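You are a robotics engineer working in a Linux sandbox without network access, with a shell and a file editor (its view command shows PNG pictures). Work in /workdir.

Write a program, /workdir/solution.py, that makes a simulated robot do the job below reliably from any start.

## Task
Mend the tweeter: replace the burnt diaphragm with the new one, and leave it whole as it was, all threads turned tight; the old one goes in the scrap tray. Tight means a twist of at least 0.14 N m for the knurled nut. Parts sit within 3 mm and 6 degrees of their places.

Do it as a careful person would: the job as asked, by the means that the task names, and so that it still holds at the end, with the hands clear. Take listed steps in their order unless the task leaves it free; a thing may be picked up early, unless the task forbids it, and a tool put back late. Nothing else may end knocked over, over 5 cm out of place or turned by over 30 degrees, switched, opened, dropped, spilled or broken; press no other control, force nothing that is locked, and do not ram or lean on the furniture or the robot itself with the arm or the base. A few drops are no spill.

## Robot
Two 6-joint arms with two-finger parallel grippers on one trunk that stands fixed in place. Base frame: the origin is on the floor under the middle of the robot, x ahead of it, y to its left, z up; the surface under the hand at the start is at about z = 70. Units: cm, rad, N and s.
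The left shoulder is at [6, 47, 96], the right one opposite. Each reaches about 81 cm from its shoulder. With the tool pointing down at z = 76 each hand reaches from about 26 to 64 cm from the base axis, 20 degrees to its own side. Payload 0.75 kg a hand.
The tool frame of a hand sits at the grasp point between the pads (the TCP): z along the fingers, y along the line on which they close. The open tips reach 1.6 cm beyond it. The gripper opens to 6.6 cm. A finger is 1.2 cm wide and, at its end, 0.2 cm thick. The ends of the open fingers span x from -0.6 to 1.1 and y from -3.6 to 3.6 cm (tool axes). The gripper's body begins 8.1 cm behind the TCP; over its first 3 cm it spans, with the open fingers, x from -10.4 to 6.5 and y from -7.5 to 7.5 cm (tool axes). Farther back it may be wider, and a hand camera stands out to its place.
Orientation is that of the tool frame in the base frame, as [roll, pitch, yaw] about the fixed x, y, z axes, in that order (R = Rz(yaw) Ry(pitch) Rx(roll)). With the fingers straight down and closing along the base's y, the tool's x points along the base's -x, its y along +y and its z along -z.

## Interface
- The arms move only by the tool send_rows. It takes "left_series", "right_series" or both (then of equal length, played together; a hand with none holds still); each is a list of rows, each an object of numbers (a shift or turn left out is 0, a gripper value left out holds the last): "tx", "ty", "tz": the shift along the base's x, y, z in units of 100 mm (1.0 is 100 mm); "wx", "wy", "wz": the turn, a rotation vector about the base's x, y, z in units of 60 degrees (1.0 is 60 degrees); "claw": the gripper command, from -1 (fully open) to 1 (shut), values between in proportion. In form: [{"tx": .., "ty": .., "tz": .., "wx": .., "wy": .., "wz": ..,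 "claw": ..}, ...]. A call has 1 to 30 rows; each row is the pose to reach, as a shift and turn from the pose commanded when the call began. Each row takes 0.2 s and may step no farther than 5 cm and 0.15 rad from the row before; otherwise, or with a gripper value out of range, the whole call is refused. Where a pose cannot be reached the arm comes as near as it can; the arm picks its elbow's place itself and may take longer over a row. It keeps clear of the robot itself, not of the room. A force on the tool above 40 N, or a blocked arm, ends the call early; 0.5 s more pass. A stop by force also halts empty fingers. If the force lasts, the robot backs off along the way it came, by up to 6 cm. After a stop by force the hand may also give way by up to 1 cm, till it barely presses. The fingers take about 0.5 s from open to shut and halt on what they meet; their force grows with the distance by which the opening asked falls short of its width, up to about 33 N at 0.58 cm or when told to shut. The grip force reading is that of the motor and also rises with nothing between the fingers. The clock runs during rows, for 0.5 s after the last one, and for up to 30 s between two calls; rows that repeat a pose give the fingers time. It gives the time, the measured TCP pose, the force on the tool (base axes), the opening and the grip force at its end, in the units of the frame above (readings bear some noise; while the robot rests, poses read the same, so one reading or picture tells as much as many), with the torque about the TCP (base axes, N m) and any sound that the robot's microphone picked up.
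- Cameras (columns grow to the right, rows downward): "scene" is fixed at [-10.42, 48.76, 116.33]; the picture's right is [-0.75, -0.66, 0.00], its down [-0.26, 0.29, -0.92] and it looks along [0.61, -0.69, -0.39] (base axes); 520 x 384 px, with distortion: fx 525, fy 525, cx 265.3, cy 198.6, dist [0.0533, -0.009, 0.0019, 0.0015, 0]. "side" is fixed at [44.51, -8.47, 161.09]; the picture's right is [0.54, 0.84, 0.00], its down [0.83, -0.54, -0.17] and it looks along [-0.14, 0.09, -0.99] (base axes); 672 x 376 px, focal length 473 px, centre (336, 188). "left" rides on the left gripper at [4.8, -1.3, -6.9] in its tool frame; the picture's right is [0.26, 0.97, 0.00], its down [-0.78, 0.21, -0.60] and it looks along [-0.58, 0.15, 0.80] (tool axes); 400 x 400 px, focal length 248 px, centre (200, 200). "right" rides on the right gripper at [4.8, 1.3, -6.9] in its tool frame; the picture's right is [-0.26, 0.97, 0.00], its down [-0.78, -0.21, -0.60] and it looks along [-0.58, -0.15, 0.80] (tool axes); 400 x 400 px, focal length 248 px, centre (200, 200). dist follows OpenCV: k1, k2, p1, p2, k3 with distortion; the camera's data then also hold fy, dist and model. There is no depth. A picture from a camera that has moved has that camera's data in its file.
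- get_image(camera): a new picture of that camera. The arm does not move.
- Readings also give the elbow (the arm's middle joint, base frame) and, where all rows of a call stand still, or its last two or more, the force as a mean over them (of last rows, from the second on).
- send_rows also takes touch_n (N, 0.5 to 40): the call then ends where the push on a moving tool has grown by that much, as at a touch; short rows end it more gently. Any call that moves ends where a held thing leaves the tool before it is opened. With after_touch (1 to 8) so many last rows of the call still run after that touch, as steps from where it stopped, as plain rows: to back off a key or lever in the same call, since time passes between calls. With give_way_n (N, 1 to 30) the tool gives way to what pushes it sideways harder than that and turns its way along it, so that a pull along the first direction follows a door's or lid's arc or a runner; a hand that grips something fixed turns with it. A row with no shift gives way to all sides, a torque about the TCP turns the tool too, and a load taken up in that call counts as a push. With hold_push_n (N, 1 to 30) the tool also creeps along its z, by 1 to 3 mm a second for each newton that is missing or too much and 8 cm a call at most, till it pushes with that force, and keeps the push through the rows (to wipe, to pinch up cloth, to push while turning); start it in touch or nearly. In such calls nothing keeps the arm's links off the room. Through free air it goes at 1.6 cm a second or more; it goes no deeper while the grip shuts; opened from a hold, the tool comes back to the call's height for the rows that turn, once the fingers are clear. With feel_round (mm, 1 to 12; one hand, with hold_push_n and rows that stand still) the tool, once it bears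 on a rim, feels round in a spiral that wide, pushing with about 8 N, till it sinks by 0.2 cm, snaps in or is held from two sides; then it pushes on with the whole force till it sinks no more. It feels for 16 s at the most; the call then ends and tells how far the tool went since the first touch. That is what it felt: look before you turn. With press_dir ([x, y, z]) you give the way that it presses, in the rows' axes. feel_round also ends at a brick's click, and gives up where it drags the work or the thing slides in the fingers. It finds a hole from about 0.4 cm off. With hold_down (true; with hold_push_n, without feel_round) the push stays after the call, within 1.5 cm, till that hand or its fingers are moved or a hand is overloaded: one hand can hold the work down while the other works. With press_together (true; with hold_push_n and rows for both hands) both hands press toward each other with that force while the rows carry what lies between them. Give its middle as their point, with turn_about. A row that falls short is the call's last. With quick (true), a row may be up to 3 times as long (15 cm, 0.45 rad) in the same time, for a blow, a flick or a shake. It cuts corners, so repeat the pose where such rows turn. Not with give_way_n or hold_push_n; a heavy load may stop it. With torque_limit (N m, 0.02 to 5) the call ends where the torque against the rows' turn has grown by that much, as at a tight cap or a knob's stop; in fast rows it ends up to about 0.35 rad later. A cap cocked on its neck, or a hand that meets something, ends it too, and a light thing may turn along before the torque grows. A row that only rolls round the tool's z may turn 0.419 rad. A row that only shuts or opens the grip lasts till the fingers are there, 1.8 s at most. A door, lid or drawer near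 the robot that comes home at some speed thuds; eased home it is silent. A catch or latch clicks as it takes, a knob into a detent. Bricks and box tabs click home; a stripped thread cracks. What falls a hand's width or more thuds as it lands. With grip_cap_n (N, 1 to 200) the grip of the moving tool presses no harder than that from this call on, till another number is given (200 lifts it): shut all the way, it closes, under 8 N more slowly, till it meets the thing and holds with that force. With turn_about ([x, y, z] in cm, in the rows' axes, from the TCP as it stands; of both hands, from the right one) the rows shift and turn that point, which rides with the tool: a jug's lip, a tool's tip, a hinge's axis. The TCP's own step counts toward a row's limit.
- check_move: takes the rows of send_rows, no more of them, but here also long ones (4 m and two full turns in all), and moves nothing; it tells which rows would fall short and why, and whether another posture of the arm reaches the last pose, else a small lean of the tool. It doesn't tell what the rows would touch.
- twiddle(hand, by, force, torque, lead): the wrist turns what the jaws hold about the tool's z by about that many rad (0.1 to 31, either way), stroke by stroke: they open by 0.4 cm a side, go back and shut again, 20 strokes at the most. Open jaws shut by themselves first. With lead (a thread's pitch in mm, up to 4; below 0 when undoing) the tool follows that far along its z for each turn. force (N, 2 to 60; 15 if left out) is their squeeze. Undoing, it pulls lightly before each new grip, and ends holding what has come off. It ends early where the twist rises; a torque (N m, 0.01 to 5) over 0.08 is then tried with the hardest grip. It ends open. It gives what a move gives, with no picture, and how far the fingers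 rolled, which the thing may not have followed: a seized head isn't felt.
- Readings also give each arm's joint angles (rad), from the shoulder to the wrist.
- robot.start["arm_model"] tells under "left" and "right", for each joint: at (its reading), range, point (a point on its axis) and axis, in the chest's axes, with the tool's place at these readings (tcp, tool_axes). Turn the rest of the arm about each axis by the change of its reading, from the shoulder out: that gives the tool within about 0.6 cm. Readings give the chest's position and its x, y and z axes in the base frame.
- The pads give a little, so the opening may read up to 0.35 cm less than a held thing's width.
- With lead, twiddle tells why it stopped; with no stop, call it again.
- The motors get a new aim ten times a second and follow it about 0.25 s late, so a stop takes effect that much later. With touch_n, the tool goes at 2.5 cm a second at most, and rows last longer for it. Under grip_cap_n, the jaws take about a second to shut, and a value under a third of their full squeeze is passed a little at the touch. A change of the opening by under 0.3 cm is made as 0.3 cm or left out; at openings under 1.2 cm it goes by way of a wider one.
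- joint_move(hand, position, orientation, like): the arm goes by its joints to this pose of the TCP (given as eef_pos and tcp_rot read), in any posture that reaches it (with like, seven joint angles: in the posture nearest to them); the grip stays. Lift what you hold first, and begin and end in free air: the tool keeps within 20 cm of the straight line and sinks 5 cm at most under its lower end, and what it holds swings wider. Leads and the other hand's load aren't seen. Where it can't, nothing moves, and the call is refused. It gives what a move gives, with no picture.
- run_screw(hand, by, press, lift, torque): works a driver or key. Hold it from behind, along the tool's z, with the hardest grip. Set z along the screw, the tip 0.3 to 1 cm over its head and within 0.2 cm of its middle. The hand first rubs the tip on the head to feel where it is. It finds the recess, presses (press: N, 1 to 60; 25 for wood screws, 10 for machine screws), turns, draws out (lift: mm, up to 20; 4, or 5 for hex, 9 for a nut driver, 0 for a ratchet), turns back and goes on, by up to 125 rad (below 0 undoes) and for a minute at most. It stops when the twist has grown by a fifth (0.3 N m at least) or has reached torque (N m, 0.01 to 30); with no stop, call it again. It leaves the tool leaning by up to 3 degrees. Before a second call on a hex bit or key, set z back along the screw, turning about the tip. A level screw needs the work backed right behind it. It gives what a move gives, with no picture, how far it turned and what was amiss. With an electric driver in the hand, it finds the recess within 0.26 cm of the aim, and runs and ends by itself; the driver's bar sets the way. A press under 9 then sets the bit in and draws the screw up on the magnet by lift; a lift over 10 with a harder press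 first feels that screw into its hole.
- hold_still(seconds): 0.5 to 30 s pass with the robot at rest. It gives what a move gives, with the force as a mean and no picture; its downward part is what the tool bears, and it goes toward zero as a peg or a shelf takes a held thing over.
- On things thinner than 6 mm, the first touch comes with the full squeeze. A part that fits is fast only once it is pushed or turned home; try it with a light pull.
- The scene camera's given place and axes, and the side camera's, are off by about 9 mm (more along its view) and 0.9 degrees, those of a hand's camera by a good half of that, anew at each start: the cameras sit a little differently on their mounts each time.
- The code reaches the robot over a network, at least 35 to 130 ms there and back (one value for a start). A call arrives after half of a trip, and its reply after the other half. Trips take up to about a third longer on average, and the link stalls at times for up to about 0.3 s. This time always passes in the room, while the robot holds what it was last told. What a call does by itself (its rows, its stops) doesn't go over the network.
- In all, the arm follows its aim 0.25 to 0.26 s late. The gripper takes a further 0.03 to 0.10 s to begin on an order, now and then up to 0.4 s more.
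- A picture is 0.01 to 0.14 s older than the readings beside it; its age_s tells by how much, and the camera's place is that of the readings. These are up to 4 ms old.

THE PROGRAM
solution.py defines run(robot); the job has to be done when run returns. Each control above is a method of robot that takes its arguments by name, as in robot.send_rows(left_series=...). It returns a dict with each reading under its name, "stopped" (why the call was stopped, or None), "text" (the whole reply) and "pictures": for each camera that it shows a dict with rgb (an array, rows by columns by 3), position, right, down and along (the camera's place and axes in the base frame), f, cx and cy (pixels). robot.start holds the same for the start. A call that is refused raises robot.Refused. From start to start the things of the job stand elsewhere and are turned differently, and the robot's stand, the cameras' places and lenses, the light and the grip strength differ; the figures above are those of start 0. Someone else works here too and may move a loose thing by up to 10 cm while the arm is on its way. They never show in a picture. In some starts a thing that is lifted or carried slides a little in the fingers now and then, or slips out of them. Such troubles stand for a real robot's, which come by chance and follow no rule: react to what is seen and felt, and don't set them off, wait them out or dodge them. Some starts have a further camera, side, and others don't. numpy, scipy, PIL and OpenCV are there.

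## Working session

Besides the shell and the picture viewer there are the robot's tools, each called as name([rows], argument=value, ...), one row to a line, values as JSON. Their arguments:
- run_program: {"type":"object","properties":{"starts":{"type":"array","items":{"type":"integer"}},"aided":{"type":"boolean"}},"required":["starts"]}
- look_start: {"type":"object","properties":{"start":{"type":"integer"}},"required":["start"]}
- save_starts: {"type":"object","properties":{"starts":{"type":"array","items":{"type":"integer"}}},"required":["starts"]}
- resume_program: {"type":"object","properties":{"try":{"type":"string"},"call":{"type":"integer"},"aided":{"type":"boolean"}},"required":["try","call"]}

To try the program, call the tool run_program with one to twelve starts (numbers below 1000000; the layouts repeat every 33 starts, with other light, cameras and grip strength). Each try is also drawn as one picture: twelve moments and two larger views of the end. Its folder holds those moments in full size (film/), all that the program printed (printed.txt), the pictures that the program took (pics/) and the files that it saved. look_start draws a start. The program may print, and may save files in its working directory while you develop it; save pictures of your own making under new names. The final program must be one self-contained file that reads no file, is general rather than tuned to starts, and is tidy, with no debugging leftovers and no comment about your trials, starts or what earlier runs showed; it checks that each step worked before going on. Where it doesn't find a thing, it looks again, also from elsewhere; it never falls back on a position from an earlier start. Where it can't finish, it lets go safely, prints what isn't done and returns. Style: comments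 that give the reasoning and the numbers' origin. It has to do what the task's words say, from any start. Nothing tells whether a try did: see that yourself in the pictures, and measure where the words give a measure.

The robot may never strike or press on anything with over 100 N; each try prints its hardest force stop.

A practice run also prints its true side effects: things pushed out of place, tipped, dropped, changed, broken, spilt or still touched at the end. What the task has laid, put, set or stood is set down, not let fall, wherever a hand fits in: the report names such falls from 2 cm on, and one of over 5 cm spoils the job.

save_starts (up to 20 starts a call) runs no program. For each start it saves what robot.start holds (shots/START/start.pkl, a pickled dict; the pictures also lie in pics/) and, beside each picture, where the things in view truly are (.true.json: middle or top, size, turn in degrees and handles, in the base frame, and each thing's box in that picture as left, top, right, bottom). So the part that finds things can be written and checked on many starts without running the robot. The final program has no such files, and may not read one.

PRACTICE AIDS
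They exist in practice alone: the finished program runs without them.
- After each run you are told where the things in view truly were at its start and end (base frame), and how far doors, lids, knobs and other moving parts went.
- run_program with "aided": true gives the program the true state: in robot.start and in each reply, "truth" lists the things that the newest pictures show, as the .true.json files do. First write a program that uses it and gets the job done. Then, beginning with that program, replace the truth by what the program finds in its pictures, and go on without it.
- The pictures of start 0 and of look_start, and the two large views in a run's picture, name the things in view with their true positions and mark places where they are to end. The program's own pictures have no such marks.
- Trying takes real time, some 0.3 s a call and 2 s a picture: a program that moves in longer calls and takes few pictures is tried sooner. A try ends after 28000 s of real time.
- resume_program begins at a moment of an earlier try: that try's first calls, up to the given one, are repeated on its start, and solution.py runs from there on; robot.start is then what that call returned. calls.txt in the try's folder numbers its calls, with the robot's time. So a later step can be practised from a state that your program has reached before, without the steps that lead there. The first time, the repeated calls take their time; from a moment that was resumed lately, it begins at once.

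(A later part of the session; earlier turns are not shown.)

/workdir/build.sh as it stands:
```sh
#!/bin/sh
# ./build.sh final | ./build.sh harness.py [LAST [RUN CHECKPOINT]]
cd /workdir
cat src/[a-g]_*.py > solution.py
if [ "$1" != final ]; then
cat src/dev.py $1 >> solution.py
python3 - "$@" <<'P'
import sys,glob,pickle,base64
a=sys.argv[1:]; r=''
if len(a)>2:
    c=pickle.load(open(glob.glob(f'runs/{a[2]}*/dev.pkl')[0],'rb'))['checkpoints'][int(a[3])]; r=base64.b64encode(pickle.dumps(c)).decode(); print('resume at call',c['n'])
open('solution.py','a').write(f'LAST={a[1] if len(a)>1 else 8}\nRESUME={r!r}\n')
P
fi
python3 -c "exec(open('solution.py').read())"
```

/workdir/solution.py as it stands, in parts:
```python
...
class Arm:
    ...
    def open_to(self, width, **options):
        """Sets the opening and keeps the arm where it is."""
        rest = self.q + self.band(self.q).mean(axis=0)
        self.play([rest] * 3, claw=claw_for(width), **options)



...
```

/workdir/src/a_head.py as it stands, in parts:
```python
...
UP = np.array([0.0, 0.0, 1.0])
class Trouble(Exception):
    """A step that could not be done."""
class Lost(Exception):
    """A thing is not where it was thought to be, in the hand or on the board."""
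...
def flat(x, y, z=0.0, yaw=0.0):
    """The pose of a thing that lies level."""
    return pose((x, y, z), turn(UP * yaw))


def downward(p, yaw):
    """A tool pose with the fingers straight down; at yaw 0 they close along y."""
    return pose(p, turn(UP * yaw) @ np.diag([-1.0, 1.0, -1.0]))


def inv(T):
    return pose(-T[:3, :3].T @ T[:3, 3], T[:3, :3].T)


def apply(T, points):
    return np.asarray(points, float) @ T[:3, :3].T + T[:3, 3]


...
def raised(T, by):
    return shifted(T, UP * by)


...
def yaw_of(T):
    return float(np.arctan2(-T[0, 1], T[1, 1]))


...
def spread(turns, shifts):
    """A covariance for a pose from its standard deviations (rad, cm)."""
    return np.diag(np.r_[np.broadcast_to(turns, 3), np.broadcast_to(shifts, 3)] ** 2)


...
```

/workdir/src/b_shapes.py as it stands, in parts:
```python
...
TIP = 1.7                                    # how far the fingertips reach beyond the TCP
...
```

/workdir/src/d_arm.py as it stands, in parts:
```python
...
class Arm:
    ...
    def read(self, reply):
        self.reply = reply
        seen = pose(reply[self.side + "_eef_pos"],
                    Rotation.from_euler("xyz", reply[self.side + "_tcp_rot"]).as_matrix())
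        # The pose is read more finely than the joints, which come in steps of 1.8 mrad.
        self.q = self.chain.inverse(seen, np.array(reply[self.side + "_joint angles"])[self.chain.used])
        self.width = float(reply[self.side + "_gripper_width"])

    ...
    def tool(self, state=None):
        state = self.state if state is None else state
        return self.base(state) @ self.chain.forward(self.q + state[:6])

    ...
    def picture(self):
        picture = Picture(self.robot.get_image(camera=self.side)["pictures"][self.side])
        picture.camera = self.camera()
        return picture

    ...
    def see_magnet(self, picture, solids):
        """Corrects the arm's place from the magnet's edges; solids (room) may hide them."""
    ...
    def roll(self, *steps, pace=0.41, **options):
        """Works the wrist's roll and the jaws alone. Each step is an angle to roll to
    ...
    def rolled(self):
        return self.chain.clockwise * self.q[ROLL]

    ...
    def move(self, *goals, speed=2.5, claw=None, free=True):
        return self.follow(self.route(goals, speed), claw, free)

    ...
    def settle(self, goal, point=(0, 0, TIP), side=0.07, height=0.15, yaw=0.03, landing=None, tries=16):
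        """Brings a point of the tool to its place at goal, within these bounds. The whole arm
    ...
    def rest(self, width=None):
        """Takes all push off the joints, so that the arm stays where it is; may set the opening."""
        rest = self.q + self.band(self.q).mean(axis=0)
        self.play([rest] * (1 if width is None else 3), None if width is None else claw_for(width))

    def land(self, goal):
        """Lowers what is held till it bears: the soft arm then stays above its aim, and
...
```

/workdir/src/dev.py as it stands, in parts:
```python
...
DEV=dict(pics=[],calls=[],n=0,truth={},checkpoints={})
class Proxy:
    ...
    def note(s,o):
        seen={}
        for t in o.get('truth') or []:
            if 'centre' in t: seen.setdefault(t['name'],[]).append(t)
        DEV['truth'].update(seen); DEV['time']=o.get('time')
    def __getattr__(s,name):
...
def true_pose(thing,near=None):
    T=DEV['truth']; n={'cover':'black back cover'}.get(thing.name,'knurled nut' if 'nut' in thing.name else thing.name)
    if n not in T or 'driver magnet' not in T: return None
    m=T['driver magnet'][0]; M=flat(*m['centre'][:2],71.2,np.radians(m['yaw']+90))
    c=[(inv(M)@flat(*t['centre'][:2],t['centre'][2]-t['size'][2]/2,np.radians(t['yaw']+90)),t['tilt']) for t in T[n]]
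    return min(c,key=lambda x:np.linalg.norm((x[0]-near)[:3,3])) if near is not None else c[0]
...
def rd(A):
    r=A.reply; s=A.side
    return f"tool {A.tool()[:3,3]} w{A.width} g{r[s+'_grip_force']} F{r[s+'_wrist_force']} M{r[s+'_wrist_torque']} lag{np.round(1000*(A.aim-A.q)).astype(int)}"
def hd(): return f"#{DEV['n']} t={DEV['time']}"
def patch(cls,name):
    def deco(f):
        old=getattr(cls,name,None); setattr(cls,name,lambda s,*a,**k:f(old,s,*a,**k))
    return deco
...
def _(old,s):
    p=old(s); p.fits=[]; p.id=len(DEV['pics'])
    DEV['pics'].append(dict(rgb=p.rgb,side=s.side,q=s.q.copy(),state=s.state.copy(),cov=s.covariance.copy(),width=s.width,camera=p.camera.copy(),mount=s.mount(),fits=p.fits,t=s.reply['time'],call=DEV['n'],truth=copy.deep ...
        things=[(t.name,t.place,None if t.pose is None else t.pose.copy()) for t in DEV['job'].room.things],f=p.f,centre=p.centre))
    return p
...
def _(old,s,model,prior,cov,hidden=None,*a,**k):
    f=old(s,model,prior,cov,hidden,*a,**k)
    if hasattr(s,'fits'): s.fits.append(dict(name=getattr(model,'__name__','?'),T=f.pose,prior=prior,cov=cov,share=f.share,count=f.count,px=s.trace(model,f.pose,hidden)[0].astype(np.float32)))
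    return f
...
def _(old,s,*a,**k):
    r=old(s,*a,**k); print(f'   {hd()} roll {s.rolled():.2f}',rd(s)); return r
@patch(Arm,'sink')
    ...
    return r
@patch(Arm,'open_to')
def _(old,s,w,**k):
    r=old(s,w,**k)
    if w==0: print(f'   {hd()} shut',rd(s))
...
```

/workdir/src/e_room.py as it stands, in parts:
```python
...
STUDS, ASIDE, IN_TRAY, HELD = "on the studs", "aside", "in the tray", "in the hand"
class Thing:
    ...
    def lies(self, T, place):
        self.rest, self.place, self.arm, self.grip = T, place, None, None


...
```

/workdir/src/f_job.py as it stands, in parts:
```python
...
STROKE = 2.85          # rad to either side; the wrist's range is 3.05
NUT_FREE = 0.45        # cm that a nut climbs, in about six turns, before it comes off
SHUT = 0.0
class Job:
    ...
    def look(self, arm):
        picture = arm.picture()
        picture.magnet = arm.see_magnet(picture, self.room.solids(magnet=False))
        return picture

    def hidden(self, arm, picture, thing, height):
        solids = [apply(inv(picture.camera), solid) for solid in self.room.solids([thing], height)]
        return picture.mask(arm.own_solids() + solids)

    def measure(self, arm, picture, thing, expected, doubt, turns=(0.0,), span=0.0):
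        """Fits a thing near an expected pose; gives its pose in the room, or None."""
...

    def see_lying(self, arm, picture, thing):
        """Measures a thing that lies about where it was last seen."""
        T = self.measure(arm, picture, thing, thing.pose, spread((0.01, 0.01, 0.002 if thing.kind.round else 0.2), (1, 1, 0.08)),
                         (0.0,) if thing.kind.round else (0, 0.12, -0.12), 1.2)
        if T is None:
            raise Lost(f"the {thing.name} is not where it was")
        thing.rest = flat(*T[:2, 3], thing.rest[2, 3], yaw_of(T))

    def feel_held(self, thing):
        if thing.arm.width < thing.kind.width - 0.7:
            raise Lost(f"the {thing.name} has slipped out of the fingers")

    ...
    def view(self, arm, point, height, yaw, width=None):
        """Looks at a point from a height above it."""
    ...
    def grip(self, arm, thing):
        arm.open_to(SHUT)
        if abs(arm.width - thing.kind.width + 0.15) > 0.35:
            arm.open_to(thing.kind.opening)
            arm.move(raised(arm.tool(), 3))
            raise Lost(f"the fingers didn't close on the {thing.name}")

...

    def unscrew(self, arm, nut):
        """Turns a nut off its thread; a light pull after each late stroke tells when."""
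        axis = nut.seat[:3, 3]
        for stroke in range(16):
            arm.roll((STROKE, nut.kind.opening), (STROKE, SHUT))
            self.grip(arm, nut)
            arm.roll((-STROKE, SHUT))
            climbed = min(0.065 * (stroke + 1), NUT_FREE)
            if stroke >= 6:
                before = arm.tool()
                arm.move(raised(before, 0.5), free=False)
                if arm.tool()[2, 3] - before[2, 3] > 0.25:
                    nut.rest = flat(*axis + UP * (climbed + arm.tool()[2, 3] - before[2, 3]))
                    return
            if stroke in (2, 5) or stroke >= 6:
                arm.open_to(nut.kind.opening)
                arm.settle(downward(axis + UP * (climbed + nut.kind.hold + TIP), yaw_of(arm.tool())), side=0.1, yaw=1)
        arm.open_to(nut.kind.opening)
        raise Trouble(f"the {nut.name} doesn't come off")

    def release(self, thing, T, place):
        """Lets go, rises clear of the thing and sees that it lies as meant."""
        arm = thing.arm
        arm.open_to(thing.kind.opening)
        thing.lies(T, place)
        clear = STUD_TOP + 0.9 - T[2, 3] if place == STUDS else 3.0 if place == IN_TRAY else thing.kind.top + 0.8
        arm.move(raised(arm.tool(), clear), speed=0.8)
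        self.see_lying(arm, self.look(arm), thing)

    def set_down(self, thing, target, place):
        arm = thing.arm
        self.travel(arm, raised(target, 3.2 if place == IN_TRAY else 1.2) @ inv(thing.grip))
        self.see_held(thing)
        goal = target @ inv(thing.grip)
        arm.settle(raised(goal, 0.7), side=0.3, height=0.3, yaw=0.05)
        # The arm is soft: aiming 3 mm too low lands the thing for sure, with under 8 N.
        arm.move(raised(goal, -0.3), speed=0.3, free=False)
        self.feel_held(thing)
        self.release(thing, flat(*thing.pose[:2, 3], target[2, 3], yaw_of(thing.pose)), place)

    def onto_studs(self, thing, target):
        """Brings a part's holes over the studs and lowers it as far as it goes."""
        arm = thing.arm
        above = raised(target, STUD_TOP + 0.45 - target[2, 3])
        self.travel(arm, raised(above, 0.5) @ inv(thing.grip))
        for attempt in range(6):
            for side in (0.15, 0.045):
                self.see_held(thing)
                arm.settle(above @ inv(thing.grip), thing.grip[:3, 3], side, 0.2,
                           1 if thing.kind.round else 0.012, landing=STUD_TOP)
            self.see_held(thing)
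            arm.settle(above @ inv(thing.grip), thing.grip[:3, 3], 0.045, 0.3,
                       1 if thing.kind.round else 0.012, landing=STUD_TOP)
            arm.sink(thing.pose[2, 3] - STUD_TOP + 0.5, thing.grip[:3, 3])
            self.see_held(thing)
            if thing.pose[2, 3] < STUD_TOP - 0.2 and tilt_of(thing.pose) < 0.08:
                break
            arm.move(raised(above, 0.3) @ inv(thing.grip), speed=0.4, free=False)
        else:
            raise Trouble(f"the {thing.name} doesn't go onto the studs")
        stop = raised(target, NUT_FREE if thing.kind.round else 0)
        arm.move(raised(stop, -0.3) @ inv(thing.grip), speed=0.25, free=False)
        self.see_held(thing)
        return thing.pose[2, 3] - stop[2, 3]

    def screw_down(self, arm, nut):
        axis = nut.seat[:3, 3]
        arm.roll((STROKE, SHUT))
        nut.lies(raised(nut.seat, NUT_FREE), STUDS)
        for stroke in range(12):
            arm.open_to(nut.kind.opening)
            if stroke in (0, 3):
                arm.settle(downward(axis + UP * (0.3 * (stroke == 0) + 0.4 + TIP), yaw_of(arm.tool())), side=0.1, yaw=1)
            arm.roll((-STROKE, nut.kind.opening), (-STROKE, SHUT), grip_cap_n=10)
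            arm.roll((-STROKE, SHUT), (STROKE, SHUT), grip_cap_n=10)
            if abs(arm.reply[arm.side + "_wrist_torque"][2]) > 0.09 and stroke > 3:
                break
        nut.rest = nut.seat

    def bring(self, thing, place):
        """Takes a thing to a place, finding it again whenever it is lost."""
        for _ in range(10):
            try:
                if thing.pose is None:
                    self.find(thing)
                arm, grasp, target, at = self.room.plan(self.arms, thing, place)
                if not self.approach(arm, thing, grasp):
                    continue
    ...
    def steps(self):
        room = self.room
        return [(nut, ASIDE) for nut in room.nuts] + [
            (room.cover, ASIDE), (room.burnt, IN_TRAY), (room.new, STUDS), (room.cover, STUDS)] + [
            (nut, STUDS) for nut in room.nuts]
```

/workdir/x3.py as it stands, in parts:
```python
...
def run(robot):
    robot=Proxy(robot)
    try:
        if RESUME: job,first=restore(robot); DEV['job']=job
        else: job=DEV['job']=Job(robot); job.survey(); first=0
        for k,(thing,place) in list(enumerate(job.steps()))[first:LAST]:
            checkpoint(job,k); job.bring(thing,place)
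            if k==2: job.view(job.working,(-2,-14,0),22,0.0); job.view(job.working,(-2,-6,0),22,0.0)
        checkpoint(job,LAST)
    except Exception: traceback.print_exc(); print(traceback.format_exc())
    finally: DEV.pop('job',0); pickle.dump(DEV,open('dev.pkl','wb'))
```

View /workdir/start0/pics/000_scene.png

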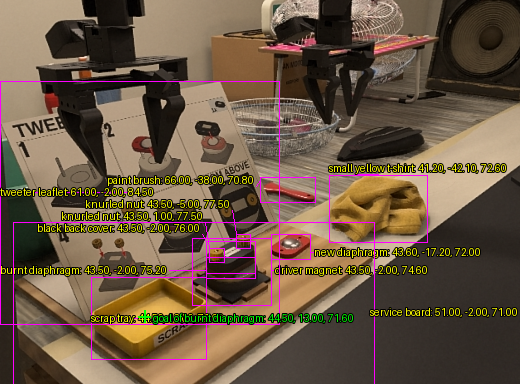

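```bash
cd /workdir && ls runs; cat runs/010_start4/printed.txt | cut -c1-230 | head -230
```

```text
003_start4
004_start13
005_start13
006_start13
007_start2
007_start9
008_start4
009_start4
010_start0
010_start4
fingers 1.0
fingers 0.8611111111111112
   #6 t=None pic 1 r magnet 0.93/43 innov mm [ 9.6 -4.4  2.8] deg [-2.7  1.4 -4. ]
   #8 t=None pic 2 r magnet 0.84/51 innov mm [-5.3  1.6 -0.4] deg [-0.  -0.4  0. ]
   #10 t=None pic 3 r magnet 0.93/68 innov mm [-0.5  0.  -0.2] deg [ 0.  -0.5 -0. ]
   #12 t=None pic 4 r magnet 0.75/64 innov mm [-0.3 -0.2 -0.1] deg [ 0.2 -0.1  0. ]
   #14 t=None pic 5 r magnet 0.96/45 innov mm [ 0.4 -0.9  0.2] deg [-0.2  0.3 -0. ]
fingers 0.9859154929577465
fingers 0.8888888888888888
   #19 t=None pic 7 l magnet 0.95/38 innov mm [10.4  6.3  6.4] deg [ 1.7  2.6 -2. ]
   #21 t=None pic 8 l magnet 0.86/51 innov mm [-3.   1.4 -2.6] deg [-0.3 -0.6  0.3]
   #23 t=None pic 9 l magnet 0.82/82 innov mm [-1.7 -0.1 -0.9] deg [ 0.2 -0.4 -0. ]
   #25 t=None pic 10 l magnet 0.73/62 innov mm [-0.2  0.2  0.2] deg [-0.3 -0.2 -0. ]
   #27 t=None pic 11 l magnet 0.96/45 innov mm [-1.1  0.8 -0.6] deg [ 0.2  0.4 -0. ]
=== checkpoint 0 at call 27 t=None
#27 t=None PLAN right nut aside: right grasp yaw 60 lean 0 -> [-0.5 -9.5  0. ] y-0.0 t0.0 aside
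   #30 t=None pic 12 r magnet 0.77/56 innov mm [0.6 0.9 0.2] deg [ 0.2 -0.2  0.1]
   #31 t=41.5 settle True calls 1 miss mm [-0.3  0.2 -0.8] deg [ 0.4  0.6 -0.4]
   #34 t=44.7 settle True calls 2 miss mm [-0.8 -0.7 -0.4] deg [-0.1  0.2  0. ]
   #35 t=None pic 13 r magnet 0.78/49 innov mm [0.3 0.  0.1] deg [0. 0. 0.]
   #37 t=46.7 settle True calls 2 miss mm [-0.5 -0.5 -0.9] deg [-0.1 -0.   0. ]
   #38 t=49.9 roll 2.84 tool [ 0.09 -2.92  7.83] w2.05 g33.4 F[2.3, 3.0, 0.9] M[-0.17, 0.08, 0.08] lag[ -1 -25  -7  -2   2   8]
   #39 t=51.0 shut tool [ 0.09 -2.93  7.83] w2.05 g33.1 F[1.4, 2.9, 0.3] M[-0.13, 0.08, 0.01] lag[ -1 -24 -11  -2   3   0]
   #40 t=54.6 roll -2.83 tool [ 0.08 -3.    7.88] w2.05 g32.8 F[-1.2, -2.0, 0.7] M[0.0, 0.26, 0.0] lag[ -2 -25  -8   1  -5 -18]
   #41 t=59.1 roll 2.84 tool [ 0.12 -2.85  7.91] w2.05 g32.2 F[-1.3, -1.7, 0.3] M[0.24, -0.07, 0.02] lag[ -2 -24  -8  -2   2   6]
   #42 t=60.3 shut tool [ 0.13 -2.85  7.91] w2.05 g32.7 F[1.9, 2.9, 0.8] M[-0.18, 0.17, 0.0] lag[ -1 -24 -10  -2   2  -2]
   #43 t=63.9 roll -2.83 tool [ 0.33 -2.88  7.98] w2.05 g33.3 F[3.6, 3.4, -1.4] M[-0.05, 0.27, -0.04] lag[  0 -25  -6   3   1 -18]
   #44 t=68.4 roll 2.85 tool [ 0.21 -2.83  8.06] w2.08 g33.1 F[0.2, -0.1, 0.9] M[-0.12, 0.14, 0.0] lag[ -1 -25  -3  -1  -6   5]
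   #45 t=69.5 shut tool [ 0.21 -2.83  8.06] w2.08 g32.4 F[-1.6, -0.7, -1.4] M[-0.04, 0.04, -0.01] lag[ -2 -24 -11  -2   2   0]
   #46 t=73.1 roll -2.83 tool [ 0.31 -2.84  8.14] w2.08 g33.4 F[-3.5, -2.8, -3.1] M[0.09, -0.06, 0.0] lag[  0 -24  -8   0   1 -18]
   #49 t=76.2 settle True calls 2 miss mm [-0.2  0.7  0.3] deg [0.3 0.  0.1]
   #50 t=80.5 roll 2.85 tool [ 0.11 -2.96  7.98] w2.08 g32.9 F[5.1, 6.3, 0.5] M[-0.21, -0.01, 0.04] lag[ -2 -48  -5   1  -2   2]
   #51 t=81.7 shut tool [ 0.11 -2.96  7.97] w2.08 g33.2 F[2.1, 3.5, 0.2] M[-0.15, 0.21, 0.03] lag[ -2 -24 -13  -2   4   0]
   #52 t=85.2 roll -2.84 tool [ 0.09 -2.96  8.06] w2.08 g32.8 F[-3.7, -3.8, -0.2] M[0.23, 0.1, -0.03] lag[ -1 -23 -10  -4  -1 -14]
   #53 t=89.8 roll 2.85 tool [ 0.14 -2.93  8.11] w2.05 g33.2 F[-5.6, -6.9, -0.7] M[0.24, -0.05, -0.01] lag[ -2 -23  -9   0  -1   1]
   #54 t=91.0 shut tool [ 0.12 -2.92  8.15] w2.05 g33.2 F[-7.1, -8.2, -3.4] M[0.14, -0.17, -0.04] lag[ -2 -27  -5  -3  -5   0]
   #55 t=94.5 roll -2.83 tool [ 0.18 -2.96  8.17] w2.05 g33.0 F[-0.7, -1.1, -0.4] M[0.02, 0.16, 0.01] lag[ -1 -26  -6   0  -5 -15]
   #56 t=98.9 roll 2.85 tool [ 0.18 -2.86  8.18] w2.01 g33.0 F[3.0, 3.7, -0.6] M[-0.16, 0.17, 0.0] lag[ -3 -26  -5   1  -2  -2]
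   #57 t=100.0 shut tool [ 0.18 -2.86  8.19] w2.01 g32.6 F[-2.5, -2.2, -0.7] M[0.08, -0.02, 0.02] lag[ -2 -24 -11  -2   2   0]
   #58 t=103.6 roll -2.83 tool [ 0.22 -2.93  8.24] w2.05 g32.8 F[-1.6, -2.1, 0.2] M[0.09, 0.12, 0.02] lag[  0 -23 -12  -2   1 -16]
   #60 t=105.7 settle True calls 1 miss mm [-0.2  0.5  0.4] deg [ 0.3 -0.1  0.1]
   #61 t=110.1 roll 2.85 tool [-0.06 -3.22  7.97] w2.08 g33.0 F[-0.4, -0.4, -1.4] M[-0.02, -0.18, 0.01] lag[ -1 -45  -7   2  -2   4]
   #62 t=111.2 shut tool [-0.07 -3.22  7.96] w2.08 g32.8 F[-0.9, -2.6, 0.5] M[0.05, -0.02, 0.0] lag[ -1 -26  -9  -3  -1   1]
   #63 t=114.8 roll -2.84 tool [-0.16 -3.16  8.06] w2.05 g33.0 F[-1.4, -2.1, -0.5] M[0.03, 0.01, -0.01] lag[ -3 -26  -4  -2  -9  -9]
   #64 t=115.8 push to [-0.16 -3.16  8.56] tool [-0.13 -3.17  8.52] w2.05 g32.7 F[3.6, 4.2, -4.3] M[0.18, -0.09, -0.06] lag[ -2 -49 -10   3   7  -1]
   #65 t=117.1 push to [-0.13 -3.17  9.68] tool [-0.05 -3.1   9.74] w2.05 g32.8 F[-0.4, 0.8, -5.1] M[0.17, -0.15, 0.02] lag[ -1 -47 -19  -3   9   1]
   #66 t=None pic 14 r magnet 0.80/40 innov mm [-0.1  0.2 -0.2] deg [0.1 0.  0.6]
   #66 t=None pic 14 right nut (in the hand) 0.74/35 0.71/35 [ 0.05 -2.99  7.76] y0.6 t1.8 d[-0.07 -0.02  0.01]  true [ 0.1 -2.9  7.8] y116 t0
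   #68 t=None pic 15 r magnet not seen [(0.41, 22), (0.38, 24)]
   #68 t=None pic 15 right nut (in the hand) 0.64/36 0.64/36 [-0.06 -9.26  0.93] y-0.4 t4.2 d[ 0.18  0.2  -0.27]  true [-0.4 -9.4  1.2] y-41 t1
   #69 t=124.3 settle True calls 1 miss mm [-1.3 -0.6  0.8] deg [-0.3  0.2  0.1]
   #70 t=125.9 push to [-0.51 -9.4   1.94] tool [-0.29 -9.24  2.06] w2.05 g33.5 F[-2.1, -4.1, 3.0] M[-0.1, 0.18, -0.02] lag[  2  -4 -10  -2  -5  -2]
   #73 t=None pic 16 r magnet 0.62/21 innov mm [-0.5 -0.6  0.4] deg [-0.1 -0.  -0. ]
   #73 t=None pic 16 right nut (aside) 0.27/52 0.78/51 [-0.47 -9.62  0.02] y-0.1 t1.2 d[-0.2  -0.29  0.02]  true [-0.6 -9.5  0. ] y-40 t0
=== checkpoint 1 at call 73 t=None
#73 t=None PLAN left nut aside: right grasp yaw 60 lean 0 -> [-8.5 -5.5  0. ] y-0.0 t0.0 aside
   #75 t=None pic 17 r magnet 0.75/32 innov mm [0.4 1.1 0.8] deg [ 0.2 -0.4 -0.3]
   #76 t=132.3 settle True calls 1 miss mm [ 0.9  0.1 -2.2] deg [ 0.2  0.1 -0.1]
   #81 t=137.6 settle True calls 4 miss mm [-0.7  0.7  0.5] deg [0.3 0.4 0.1]
   #82 t=None pic 18 r magnet 0.74/34 innov mm [0.1 0.  0.5] deg [ 0.  -0.2 -0. ]
   #86 t=141.4 settle True calls 4 miss mm [ 0.4  0.2 -1.2] deg [0.1 0.2 0.2]
   #87 t=144.7 roll 2.85 tool [0.01 3.1  8.02] w2.05 g32.7 F[-7.0, -10.0, -0.3] M[0.4, -0.02, 0.04] lag[  0 -33  -2  -1  -6   4]
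   #88 t=145.8 shut tool [0.01 3.1  8.03] w2.05 g32.9 F[-4.8, -8.3, 0.4] M[0.19, 0.13, -0.03] lag[ -1 -33 -11   1  -1  -1]
   #89 t=149.4 roll -2.84 tool [0.1  3.14 8.09] w2.05 g32.9 F[-5.9, -7.0, -1.7] M[0.35, -0.16, -0.03] lag[  1 -35  -5  -1  -4 -14]
   #90 t=153.8 roll 2.84 tool [0.06 3.26 8.14] w2.05 g33.2 F[-0.4, -0.6, 0.1] M[0.24, 0.01, 0.03] lag[ -1 -32  -8  -2   2   5]
   #91 t=154.9 shut tool [0.06 3.25 8.14] w2.05 g33.0 F[-3.9, -5.6, -2.3] M[0.25, 0.07, -0.06] lag[  0 -33 -11  -1  -2   0]
   #92 t=158.5 roll -2.84 tool [0.1 3.2 8.2] w2.05 g32.9 F[-4.2, -6.5, -2.7] M[0.11, 0.18, -0.04] lag[  1 -33  -8  -2  -7 -12]
   #93 t=163.1 roll 2.85 tool [0.12 3.37 8.23] w2.05 g33.2 F[-0.6, -0.2, 0.4] M[0.22, 0.03, -0.01] lag[ -1 -31 -12   0   5  -1]
   #94 t=164.2 shut tool [0.12 3.36 8.25] w2.05 g32.5 F[-5.8, -8.9, -0.3] M[0.16, 0.1, 0.05] lag[  0 -35  -7  -1  -6  -2]
   #95 t=167.8 roll -2.84 tool [0.37 3.34 8.3 ] w2.01 g32.8 F[6.3, 7.1, 2.5] M[-0.25, 0.17, 0.0] lag[  3 -34  -6   3  -1 -14]
   #100 t=172.8 settle True calls 4 miss mm [ 0.9 -0.4 -0. ] deg [-0.2  0.  -0.1]
   #101 t=176.7 roll 2.85 tool [0.02 3.05 7.48] w2.05 g33.1 F[5.9, 9.0, 5.2] M[-0.07, 0.06, 0.01] lag[ -2 -14   1   2   3   1]
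   #102 t=177.9 shut tool [0.02 2.99 7.54] w2.05 g32.6 F[-2.0, -2.5, -6.3] M[0.02, 0.14, 0.02] lag[  0 -30 -14   0  -1   0]
   #103 t=181.4 roll -2.83 tool [-0.02  3.06  7.6 ] w2.08 g32.9 F[-7.8, -13.8, -8.3] M[0.37, -0.03, -0.06] lag[ -1 -30 -11   2  -4 -17]
   #104 t=185.9 roll 2.85 tool [0.15 3.31 7.86] w2.05 g33.2 F[-5.4, -8.4, -0.1] M[0.27, -0.15, 0.05] lag[  0 -30  -2  -1   0   1]
   #105 t=187.0 shut tool [0.17 3.29 7.91] w2.05 g33.4 F[3.0, 2.8, 0.2] M[-0.24, 0.22, 0.01] lag[ -1 -34  -7   3  -6  -3]
   #106 t=190.7 roll -2.84 tool [0.25 3.24 7.94] w2.05 g33.3 F[-7.3, -10.3, -1.6] M[0.1, -0.01, -0.02] lag[  0 -32 -10   5  -3 -13]
   #107 t=194.8 roll 2.84 tool [0.22 3.51 8.23] w2.05 g33.3 F[5.2, 8.9, 2.5] M[-0.18, 0.24, 0.06] lag[ -1 -31  -2   1  -5   6]
   #108 t=196.0 shut tool [0.21 3.5  8.25] w2.05 g33.4 F[-5.1, -9.1, -5.9] M[0.28, -0.01, 0.01] lag[  0 -32 -13   0   1  -4]
   #109 t=199.5 roll -2.84 tool [0.38 3.31 8.3 ] w2.05 g33.2 F[-0.8, -1.3, -4.4] M[-0.2, 0.22, -0.09] lag[  3 -31 -12   4  -4 -14]
   #112 t=202.6 settle True calls 2 miss mm [0.1 0.3 0.6] deg [ 0.  -0.   0.1]
   #113 t=206.9 roll 2.85 tool [-0.    2.93  7.84] w2.05 g33.1 F[-1.8, -3.4, 3.5] M[-0.12, 0.04, -0.01] lag[  0  -8 -13   0   2   4]
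   #114 t=208.1 shut tool [0.   2.87 7.91] w2.05 g33.3 F[-8.7, -13.2, -5.9] M[0.24, -0.1, 0.01] lag[  0 -30 -10   1  -5  -2]
   #115 t=211.7 roll -2.84 tool [-0.11  3.02  8.  ] w2.05 g32.8 F[-4.1, -5.2, -0.4] M[0.12, -0.07, -0.02] lag[ -3 -30  -7   2  -6 -10]
   #116 t=212.7 push to [-0.11  3.02  8.5 ] tool [-0.08  3.06  8.36] w2.05 g32.9 F[-1.3, -1.2, -4.3] M[0.18, -0.07, 0.0] lag[ -1 -60 -17   1   5   2]
   #117 t=214.3 push to [-0.08  3.06  9.62] tool [0.07 3.26 9.66] w2.05 g32.7 F[-1.0, -0.1, -3.6] M[0.22, -0.12, -0.02] lag[  0 -60 -12  -1   7   1]
   #118 t=None pic 19 r magnet 1.00/42 innov mm [-1.  -1.  -0.7] deg [-0.3  0.2 -0.6]
   #118 t=None pic 19 left nut (in the hand) 0.79/34 0.79/34 [-0.02  3.19  7.65] y-0.5 t3.8 d[-0.03  0.01 -0.02]  true [0.2 3.2 7.8] y100 t1
   #121 t=None pic 20 r magnet 0.64/25 innov mm [1.7 1.  2.8] deg [ 0.3 -0.2 -0. ]
   #121 t=None pic 20 left nut (in the hand) 0.80/35 [-8.07 -4.87  1.14] y0.0 t3.9 d[ 0.13  0.13 -0.37]  true [-8.5 -5.3  1.1] y-56 t3
   #123 t=223.8 settle True calls 2 miss mm [-0.1 -0.6 -1. ] deg [ 0.7 -0.3 -0.2]
   #124 t=225.3 push to [-8.5  -5.38  2.01] tool [-8.46 -5.34  2.29] w2.05 g32.9 F[-0.8, -3.0, 13.3] M[-0.34, 0.22, 0.02] lag[  1  -2   8  -3 -21   4]
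   #127 t=None pic 21 r magnet 0.61/31 innov mm [-0.1  0.3 -0.4] deg [ 0.  0. -0.]
   #127 t=None pic 21 left nut (aside) 0.69/51 0.69/51 [-8.58 -5.67  0.11] y0.1 t1.3 d[-0.11 -0.2   0.11]  true [-8.9 -6.   0. ] y-56 t0
=== checkpoint 2 at call 127 t=None
#127 t=None PLAN cover aside: right grasp yaw 90 lean 0 -> [ -8.5 -13.5   0. ] y-0.0 t0.0 aside
   #129 t=None pic 22 r magnet 0.89/57 innov mm [-1.6 -1.  -3.2] deg [-0.3  0.3  0. ]
   #132 t=234.7 settle True calls 3 miss mm [-0.7  0.8 -3.4] deg [ 0.3  0.  -0.3]
   #134 t=None pic 23 r magnet 0.89/37 innov mm [ 0.2 -0.1  0.2] deg [ 0.  0. -0.]
   #135 t=238.2 shut tool [0.06 0.33 6.11] w4.71 g33.4 F[3.7, 2.9, -0.7] M[-0.14, 0.11, -0.02] lag[  0 -34   1  -1  -1   1]
   #136 t=240.8 push to [0.06 0.33 9.71] tool [0.03 0.3  9.75] w4.71 g33.2 F[1.5, 2.5, -4.8] M[0.16, -0.11, -0.03] lag[  0 -56 -10  -2   4   1]
   #137 t=None pic 24 r magnet 0.89/37 innov mm [-0.3  0.1 -0.4] deg [ 0.  0. -0.]
   #137 t=None pic 24 cover (in the hand) 0.99/78 [-0.   -0.07  7.72] y0.5 t0.2 d[ 0.01 -0.06  0.03]  true [ 0.   -0.1   7.65] y1 t0
   #139 t=None pic 25 r magnet 0.83/23 innov mm [-1.9 -4.8  0.9] deg [-0.4  0.2 -0.1]
   #139 t=None pic 25 cover (in the hand) 0.95/78 [ -8.62 -14.19   1.41] y0.1 t0.2 d[-0.  0.  0.]  true [ -8.4  -13.8    1.05] y-0 t1
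   #140 t=246.3 settle True calls 1 miss mm [-0.9 -0.4 -0.7] deg [-0.2  0.1  0. ]
   #141 t=247.9 push to [ -8.51 -13.13   1.68] tool [ -8.4  -13.03   2.31] w4.71 g33.3 F[-7.9, -12.0, 22.1] M[0.01, 0.58, 0.1] lag[  3  16 -13  -1 -12   6]
   #144 t=None pic 26 r magnet 0.92/25 innov mm [-0.6 -0.3  0.8] deg [-0.1  0.1  0.1]
   #144 t=None pic 26 cover (aside) 1.00/91 [ -8.41 -13.43   0.39] y0.1 t0.6 d[-0.03 -0.04  0.39]  true [ -8.2  -13.    -0.05] y-0 t0
   #146 t=None pic 27 r magnet 0.91/58 innov mm [0.  1.8 0.5] deg [0.2 0.2 0.1]
   #148 t=None pic 28 r magnet 0.95/55 innov mm [1.  0.1 0.4] deg [ 0.1 -0.1  0. ]
=== checkpoint 3 at call 148 t=None
#148 t=None PLAN burnt diaphragm in the tray: left grasp yaw 90 lean 0 -> [ 1.  15.   0.4] y180.0 t0.0 in the tray
   #151 t=None pic 29 l magnet 0.92/71 innov mm [ 0.3 -2.1  0.3] deg [-0.  -0.4 -0.3]
   #154 t=264.4 settle True calls 3 miss mm [-0.5  0.2 -1.5] deg [ 0.  -0.2 -0.2]
   #160 t=271.4 settle True calls 5 miss mm [ 0.1 -0.7  1.5] deg [ 0.  -0.3 -0.1]
   #161 t=None pic 30 l magnet 0.76/41 innov mm [-0.1 -0.6  0.3] deg [ 0.  -0.1 -0. ]
   #162 t=272.6 shut tool [-0.03  0.41  5.04] w4.68 g33.1 F[-2.3, 2.8, -0.1] M[-0.04, -0.01, 0.01] lag[ -1 -25  -2  -1  -5  -1]
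   #163 t=275.8 push to [-0.03  0.41  9.54] tool [-0.09  0.53  9.32] w4.68 g33.0 F[-0.2, 0.0, -4.0] M[-0.14, -0.12, -0.02] lag[ -2 -55 -13   1   3   0]
   #164 t=None pic 31 l magnet 0.89/45 innov mm [ 0.5 -0.1 -0.2] deg [ 0.  -0.   0.3]
   #164 t=None pic 31 burnt diaphragm (in the hand) 0.97/72 [-0.06  0.14  7.57] y0.1 t0.6 d[-0.    0.03  0.11]  true [0.   0.1  7.55] y-0 t1
   #167 t=None pic 32 l magnet not seen [(0.29, 82), (0.28, 82)]
   #167 t=None pic 32 burnt diaphragm (in the hand) 0.97/72 [ 0.94 15.55  3.03] y179.8 t0.6 d[-0.   -0.01 -0.  ]  true [ 0.8  15.4   2.85] y180 t1
   #169 t=286.1 settle True calls 2 miss mm [ 2.  -2.   1.8] deg [-0.4 -0.4  0.3]
   #170 t=287.5 push to [ 0.99 14.61  1.83] tool [ 1.14 14.45  2.33] w4.68 g33.0 F[-7.2, 6.5, 11.3] M[0.47, 0.4, -0.03] lag[  1   7  -9  -1 -11   2]
   #173 t=None pic 33 l magnet not seen [(0.39, 88), (0.35, 97)]
   #173 t=None pic 33 burnt diaphragm (in the tray) 0.00/0 0.00/0 NOT SEEN at [ 1.15 14.84  0.4 ] y-179.8 t0.0  true [ 0.9  14.7   0.35] y180 t0
Looking again: the burnt diaphragm is not where it was.
   #175 t=None pic 34 l magnet 0.97/92 innov mm [-0.3  0.9  0.2] deg [0.1 0.3 0. ]
Traceback (most recent call last):
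  File "solution.py", line 1347, in run
    checkpoint(job,k); job.bring(thing,place)
                       ~~~~~~~~~^^^^^^^^^^^^^
  File "solution.py", line 1172, in bring
    arm, grasp, target, at = self.room.plan(self.arms, thing, place)
                             ~~~~~~~~~~~~~~^^^^^^^^^^^^^^^^^^^^^^^^^
  File "solution.py", line 1258, in <lambda>
    old=getattr(cls,name,None); setattr(cls,name,lambda s,*a,**k:f(old,s,*a,**k))
                                                                 ~^^^^^^^^^^^^^^
  File "solution.py", line 1313, in _
    r=old(s,arms,thing,place); print(f'{hd()} PLAN {thing.name} {place}: {r[0].side} grasp yaw {np.degrees(yaw_of(thing.pose@r[1])):.0f} lean {180-np.degrees(tilt_of(r[1])):.0f} -> {fmt(r[2])} {r[3]}'); return r
  File "solution.py", line 933, in plan
    raise Trouble(f"no hand can bring the {thing.name} {place}")
<run_path>.Trouble: no hand can bring the burnt diaphragm in the tray
Traceback (most recent call last):
  File "solution.py", line 1347, in run
    checkpoint(job,k); job.bring(thing,place)
                       ~~~~~~~~~^^^^^^^^^^^^^
  File "solution.py", line 1172, in bring
    arm, grasp, target, at = self.room.plan(self.arms, thing, place)
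                             ~~~~~~~~~~~~~~^^^^^^^^^^^^^^^^^^^^^^^^^
  File "solution.py", line 1258, in <lambda>
    old=getattr(cls,name,None); setattr(cls,name,lambda s,*a,**k:f(old,s,*a,**k))
                                                                 ~^^^^^^^^^^^^^^
  File "solution.py", line 1313, in _
    r=old(s,arms,thing,place); print(f'{hd()} PLAN {thing.name} {place}: {r[0].side} grasp yaw {np.degrees(yaw_of(thing.pose@r[1])):.0f} lean {180-np.degrees(tilt_of(r[1])):.0f} -> {fmt(r[2])} {r[3]}'); return r
  File "solution.py", line 933, in plan
    raise Trouble(f"no hand can bring the {thing.name} {place}")
<run_path>.Trouble: no hand can bring the burnt diaphragm in the tray
```

```bash
cd /workdir && python3 - <<'P'
import re
s=open('src/f_job.py').read()
s=s.replace('arm.open_to(','arm.rest(')
s=s.replace('''        picture.magnet = arm.see_magnet(picture, self.room.solids(magnet=False))
        return picture
''','''        # From low down and far aside the magnet shows only as a corner, which misleads.
        x, y, z = arm.tool()[:3, 3]
        picture.magnet = arm.see_magnet(picture, self.room.solids(magnet=False)) if np.hypot(x, y) < z + 2 else None
        return picture
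''')
s=s.replace('''        solids = [apply(inv(picture.camera), solid) for solid in self.room.solids([thing], height)]
''','''        skip = [thing, self.room.tray] if thing.place == IN_TRAY else [thing]
        solids = [apply(inv(picture.camera), solid) for solid in self.room.solids(skip, height)]
''')
a=s.index('    def see_lying'); b=s.index('    def feel_held')
s=s[:a]+'''    def see_lying(self, arm, picture, thing):
        """Measures a thing that lies about where it was last seen. Its height is measured too,
        since the arm knows its own only to some 3 mm away from the magnet."""
        doubt = spread((0.01, 0.01, 0.002 if thing.kind.round else 0.2), (1, 1, 0.2))
        T = self.measure(arm, picture, thing, thing.pose, doubt, (0.0,) if thing.kind.round else (0, 0.12, -0.12), 1.2)
        if T is None:
            raise Lost(f"the {thing.name} is not where it was")
        thing.rest = flat(*T[:3, 3], yaw_of(T))

'''+s[b:]
a=s.index('    def unscrew'); b=s.index('    def release')
s=s[:a]+'''    def wind_back(self, arm, nut, angle, climbed):
        """Opens, rolls the wrist back for a stroke and centres the fingers on a nut. The arm's
        command is left alone while it is near enough, for the joints creep after each new one."""
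        arm.roll((angle, nut.kind.opening))
        tips = nut.seat[:3, 3] + UP * (0.45 + 0.8 * climbed)
        miss = tips - apply(arm.tool(), (0, 0, TIP))
        if abs(miss[2]) > 0.25 or np.linalg.norm(miss[:2]) > 0.25:
            arm.settle(downward(tips + UP * TIP, yaw_of(arm.tool())), side=0.1, yaw=1)
            arm.rest()

    def unscrew(self, arm, nut):
        """Turns a nut off its thread; a light pull after each late stroke tells when."""
        arm.rest()
        for stroke in range(16):
            climbed = min(0.07 * stroke, NUT_FREE)
            self.wind_back(arm, nut, STROKE, climbed)
            arm.roll((STROKE, SHUT), (-STROKE, SHUT))
            if abs(arm.width - nut.kind.width) > 0.4:
                break
            if stroke >= 6:
                before = arm.tool()
                arm.move(raised(before, 0.5), free=False)
                risen = arm.tool()[2, 3] - before[2, 3]
                if risen > 0.25:
                    nut.rest = raised(nut.seat, NUT_FREE + risen)
                    return
                arm.rest()
        arm.rest(nut.kind.opening)
        raise Trouble(f"the {nut.name} doesn't come off")

'''+s[b:]
s=s.replace('''        # The arm is soft: aiming 3 mm too low lands the thing for sure, with under 8 N.
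        arm.move(raised(goal, -0.3), speed=0.3, free=False)
''','''        arm.land(goal)
''')
s=s.replace('''        arm.move(raised(stop, -0.3) @ inv(thing.grip), speed=0.25, free=False)
''','''        arm.move(raised(stop, -0.25) @ inv(thing.grip), speed=0.25, free=False)
''')
a=s.index('    def screw_down'); b=s.index('    def bring')
s=s[:a]+'''    def screw_down(self, arm, nut):
        arm.roll((STROKE, SHUT), grip_cap_n=8)
        nut.lies(raised(nut.seat, NUT_FREE), STUDS)
        arm.rest(nut.kind.opening)
        for stroke in range(12):
            self.wind_back(arm, nut, -STROKE, max(NUT_FREE - 0.07 * stroke, 0))
            arm.roll((-STROKE, SHUT), (STROKE, SHUT), grip_cap_n=8)
            if STROKE - arm.rolled() > 0.035 and stroke > 3:
                break
        nut.rest = nut.seat
        self.wind_back(arm, nut, 0, 0)
        arm.roll((0, SHUT), (0, SHUT), grip_cap_n=200)
        for k in range(1, 40):
            arm.roll((0.03 * k, SHUT))
            if abs(arm.reply[arm.side + "_wrist_torque"][2]) > 0.3:
                break
        arm.roll((arm.rolled(), SHUT))

'''+s[b:]
s=s.replace('arm.rest(thing.kind.opening, grip_cap_n=200)','arm.rest(thing.kind.opening)')
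open('src/f_job.py','w').write(s)
d=open('src/dev.py').read()
d=d.replace("@patch(Arm,'open_to')\ndef _(old,s,w,**k):\n    r=old(s,w,**k)","@patch(Arm,'rest')\ndef _(old,s,w=None,**k):\n    r=old(s,w,**k)")
d=d.replace("DEV['truth'].update(seen); DEV['time']=o.get('time')","DEV['truth'].update(seen); DEV['time']=o.get('time') or DEV.get('time'); DEV['fresh']=set(seen)")
d=d.replace("print(f'   {hd()} roll {s.rolled():.2f}',rd(s)); return r","print(f'   {hd()} roll {s.rolled():.3f}',rd(s),near_nut(s)); return r")
d=d.replace("def hd():","""def near_nut(A):
    t=true_pose(DEV['job'].room.nuts[0],A.tool())
    return '' if t is None else f"nut {t[0][:3,3]} y{np.degrees(yaw_of(t[0])):.0f} t{t[1]}"+('' if 'knurled nut' in DEV['fresh'] else ' stale')
def hd():""")
open('src/dev.py','w').write(d)
x=open('x3.py').read()
x=x.replace("            if k==2: job.view(job.working,(-2,-14,0),22,0.0); job.view(job.working,(-2,-6,0),22,0.0)\n","")
open('x3.py','w').write(x)
x=x.replace("enumerate(job.steps()))","enumerate([(job.room.nuts[1],ASIDE),(job.room.nuts[1],STUDS)]))")
open('x4.py','w').write(x)
P
./build.sh x4.py 2; tail -30 runs/010_start4/calls.txt | cut -c1-200; ls runs/010_start4
```

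```text
146 253.7 s get_image
147 255.1 s send_rows
148 255.2 s get_image
149 257.4 s send_rows
150 261.4 s send_rows
151 261.4 s get_image
152 262.5 s send_rows
153 263.5 s send_rows
154 264.4 s send_rows
155 266.4 s send_rows
156 267.4 s send_rows
157 268.4 s send_rows
158 269.5 s send_rows
159 270.4 s send_rows
160 271.4 s send_rows
161 271.4 s get_image
162 272.6 s send_rows
163 275.8 s send_rows
164 275.9 s get_image
165 282.6 s send_rows
166 283.7 s send_rows
167 283.8 s get_image
168 285.2 s send_rows
169 286.1 s send_rows
170 287.5 s send_rows
171 288.7 s send_rows
172 290.2 s send_rows
173 290.3 s get_image
174 294.2 s send_rows
175 294.2 s get_image
calls.txt
dev.pkl
film
film.png
pics
printed.txt
solution.py
```

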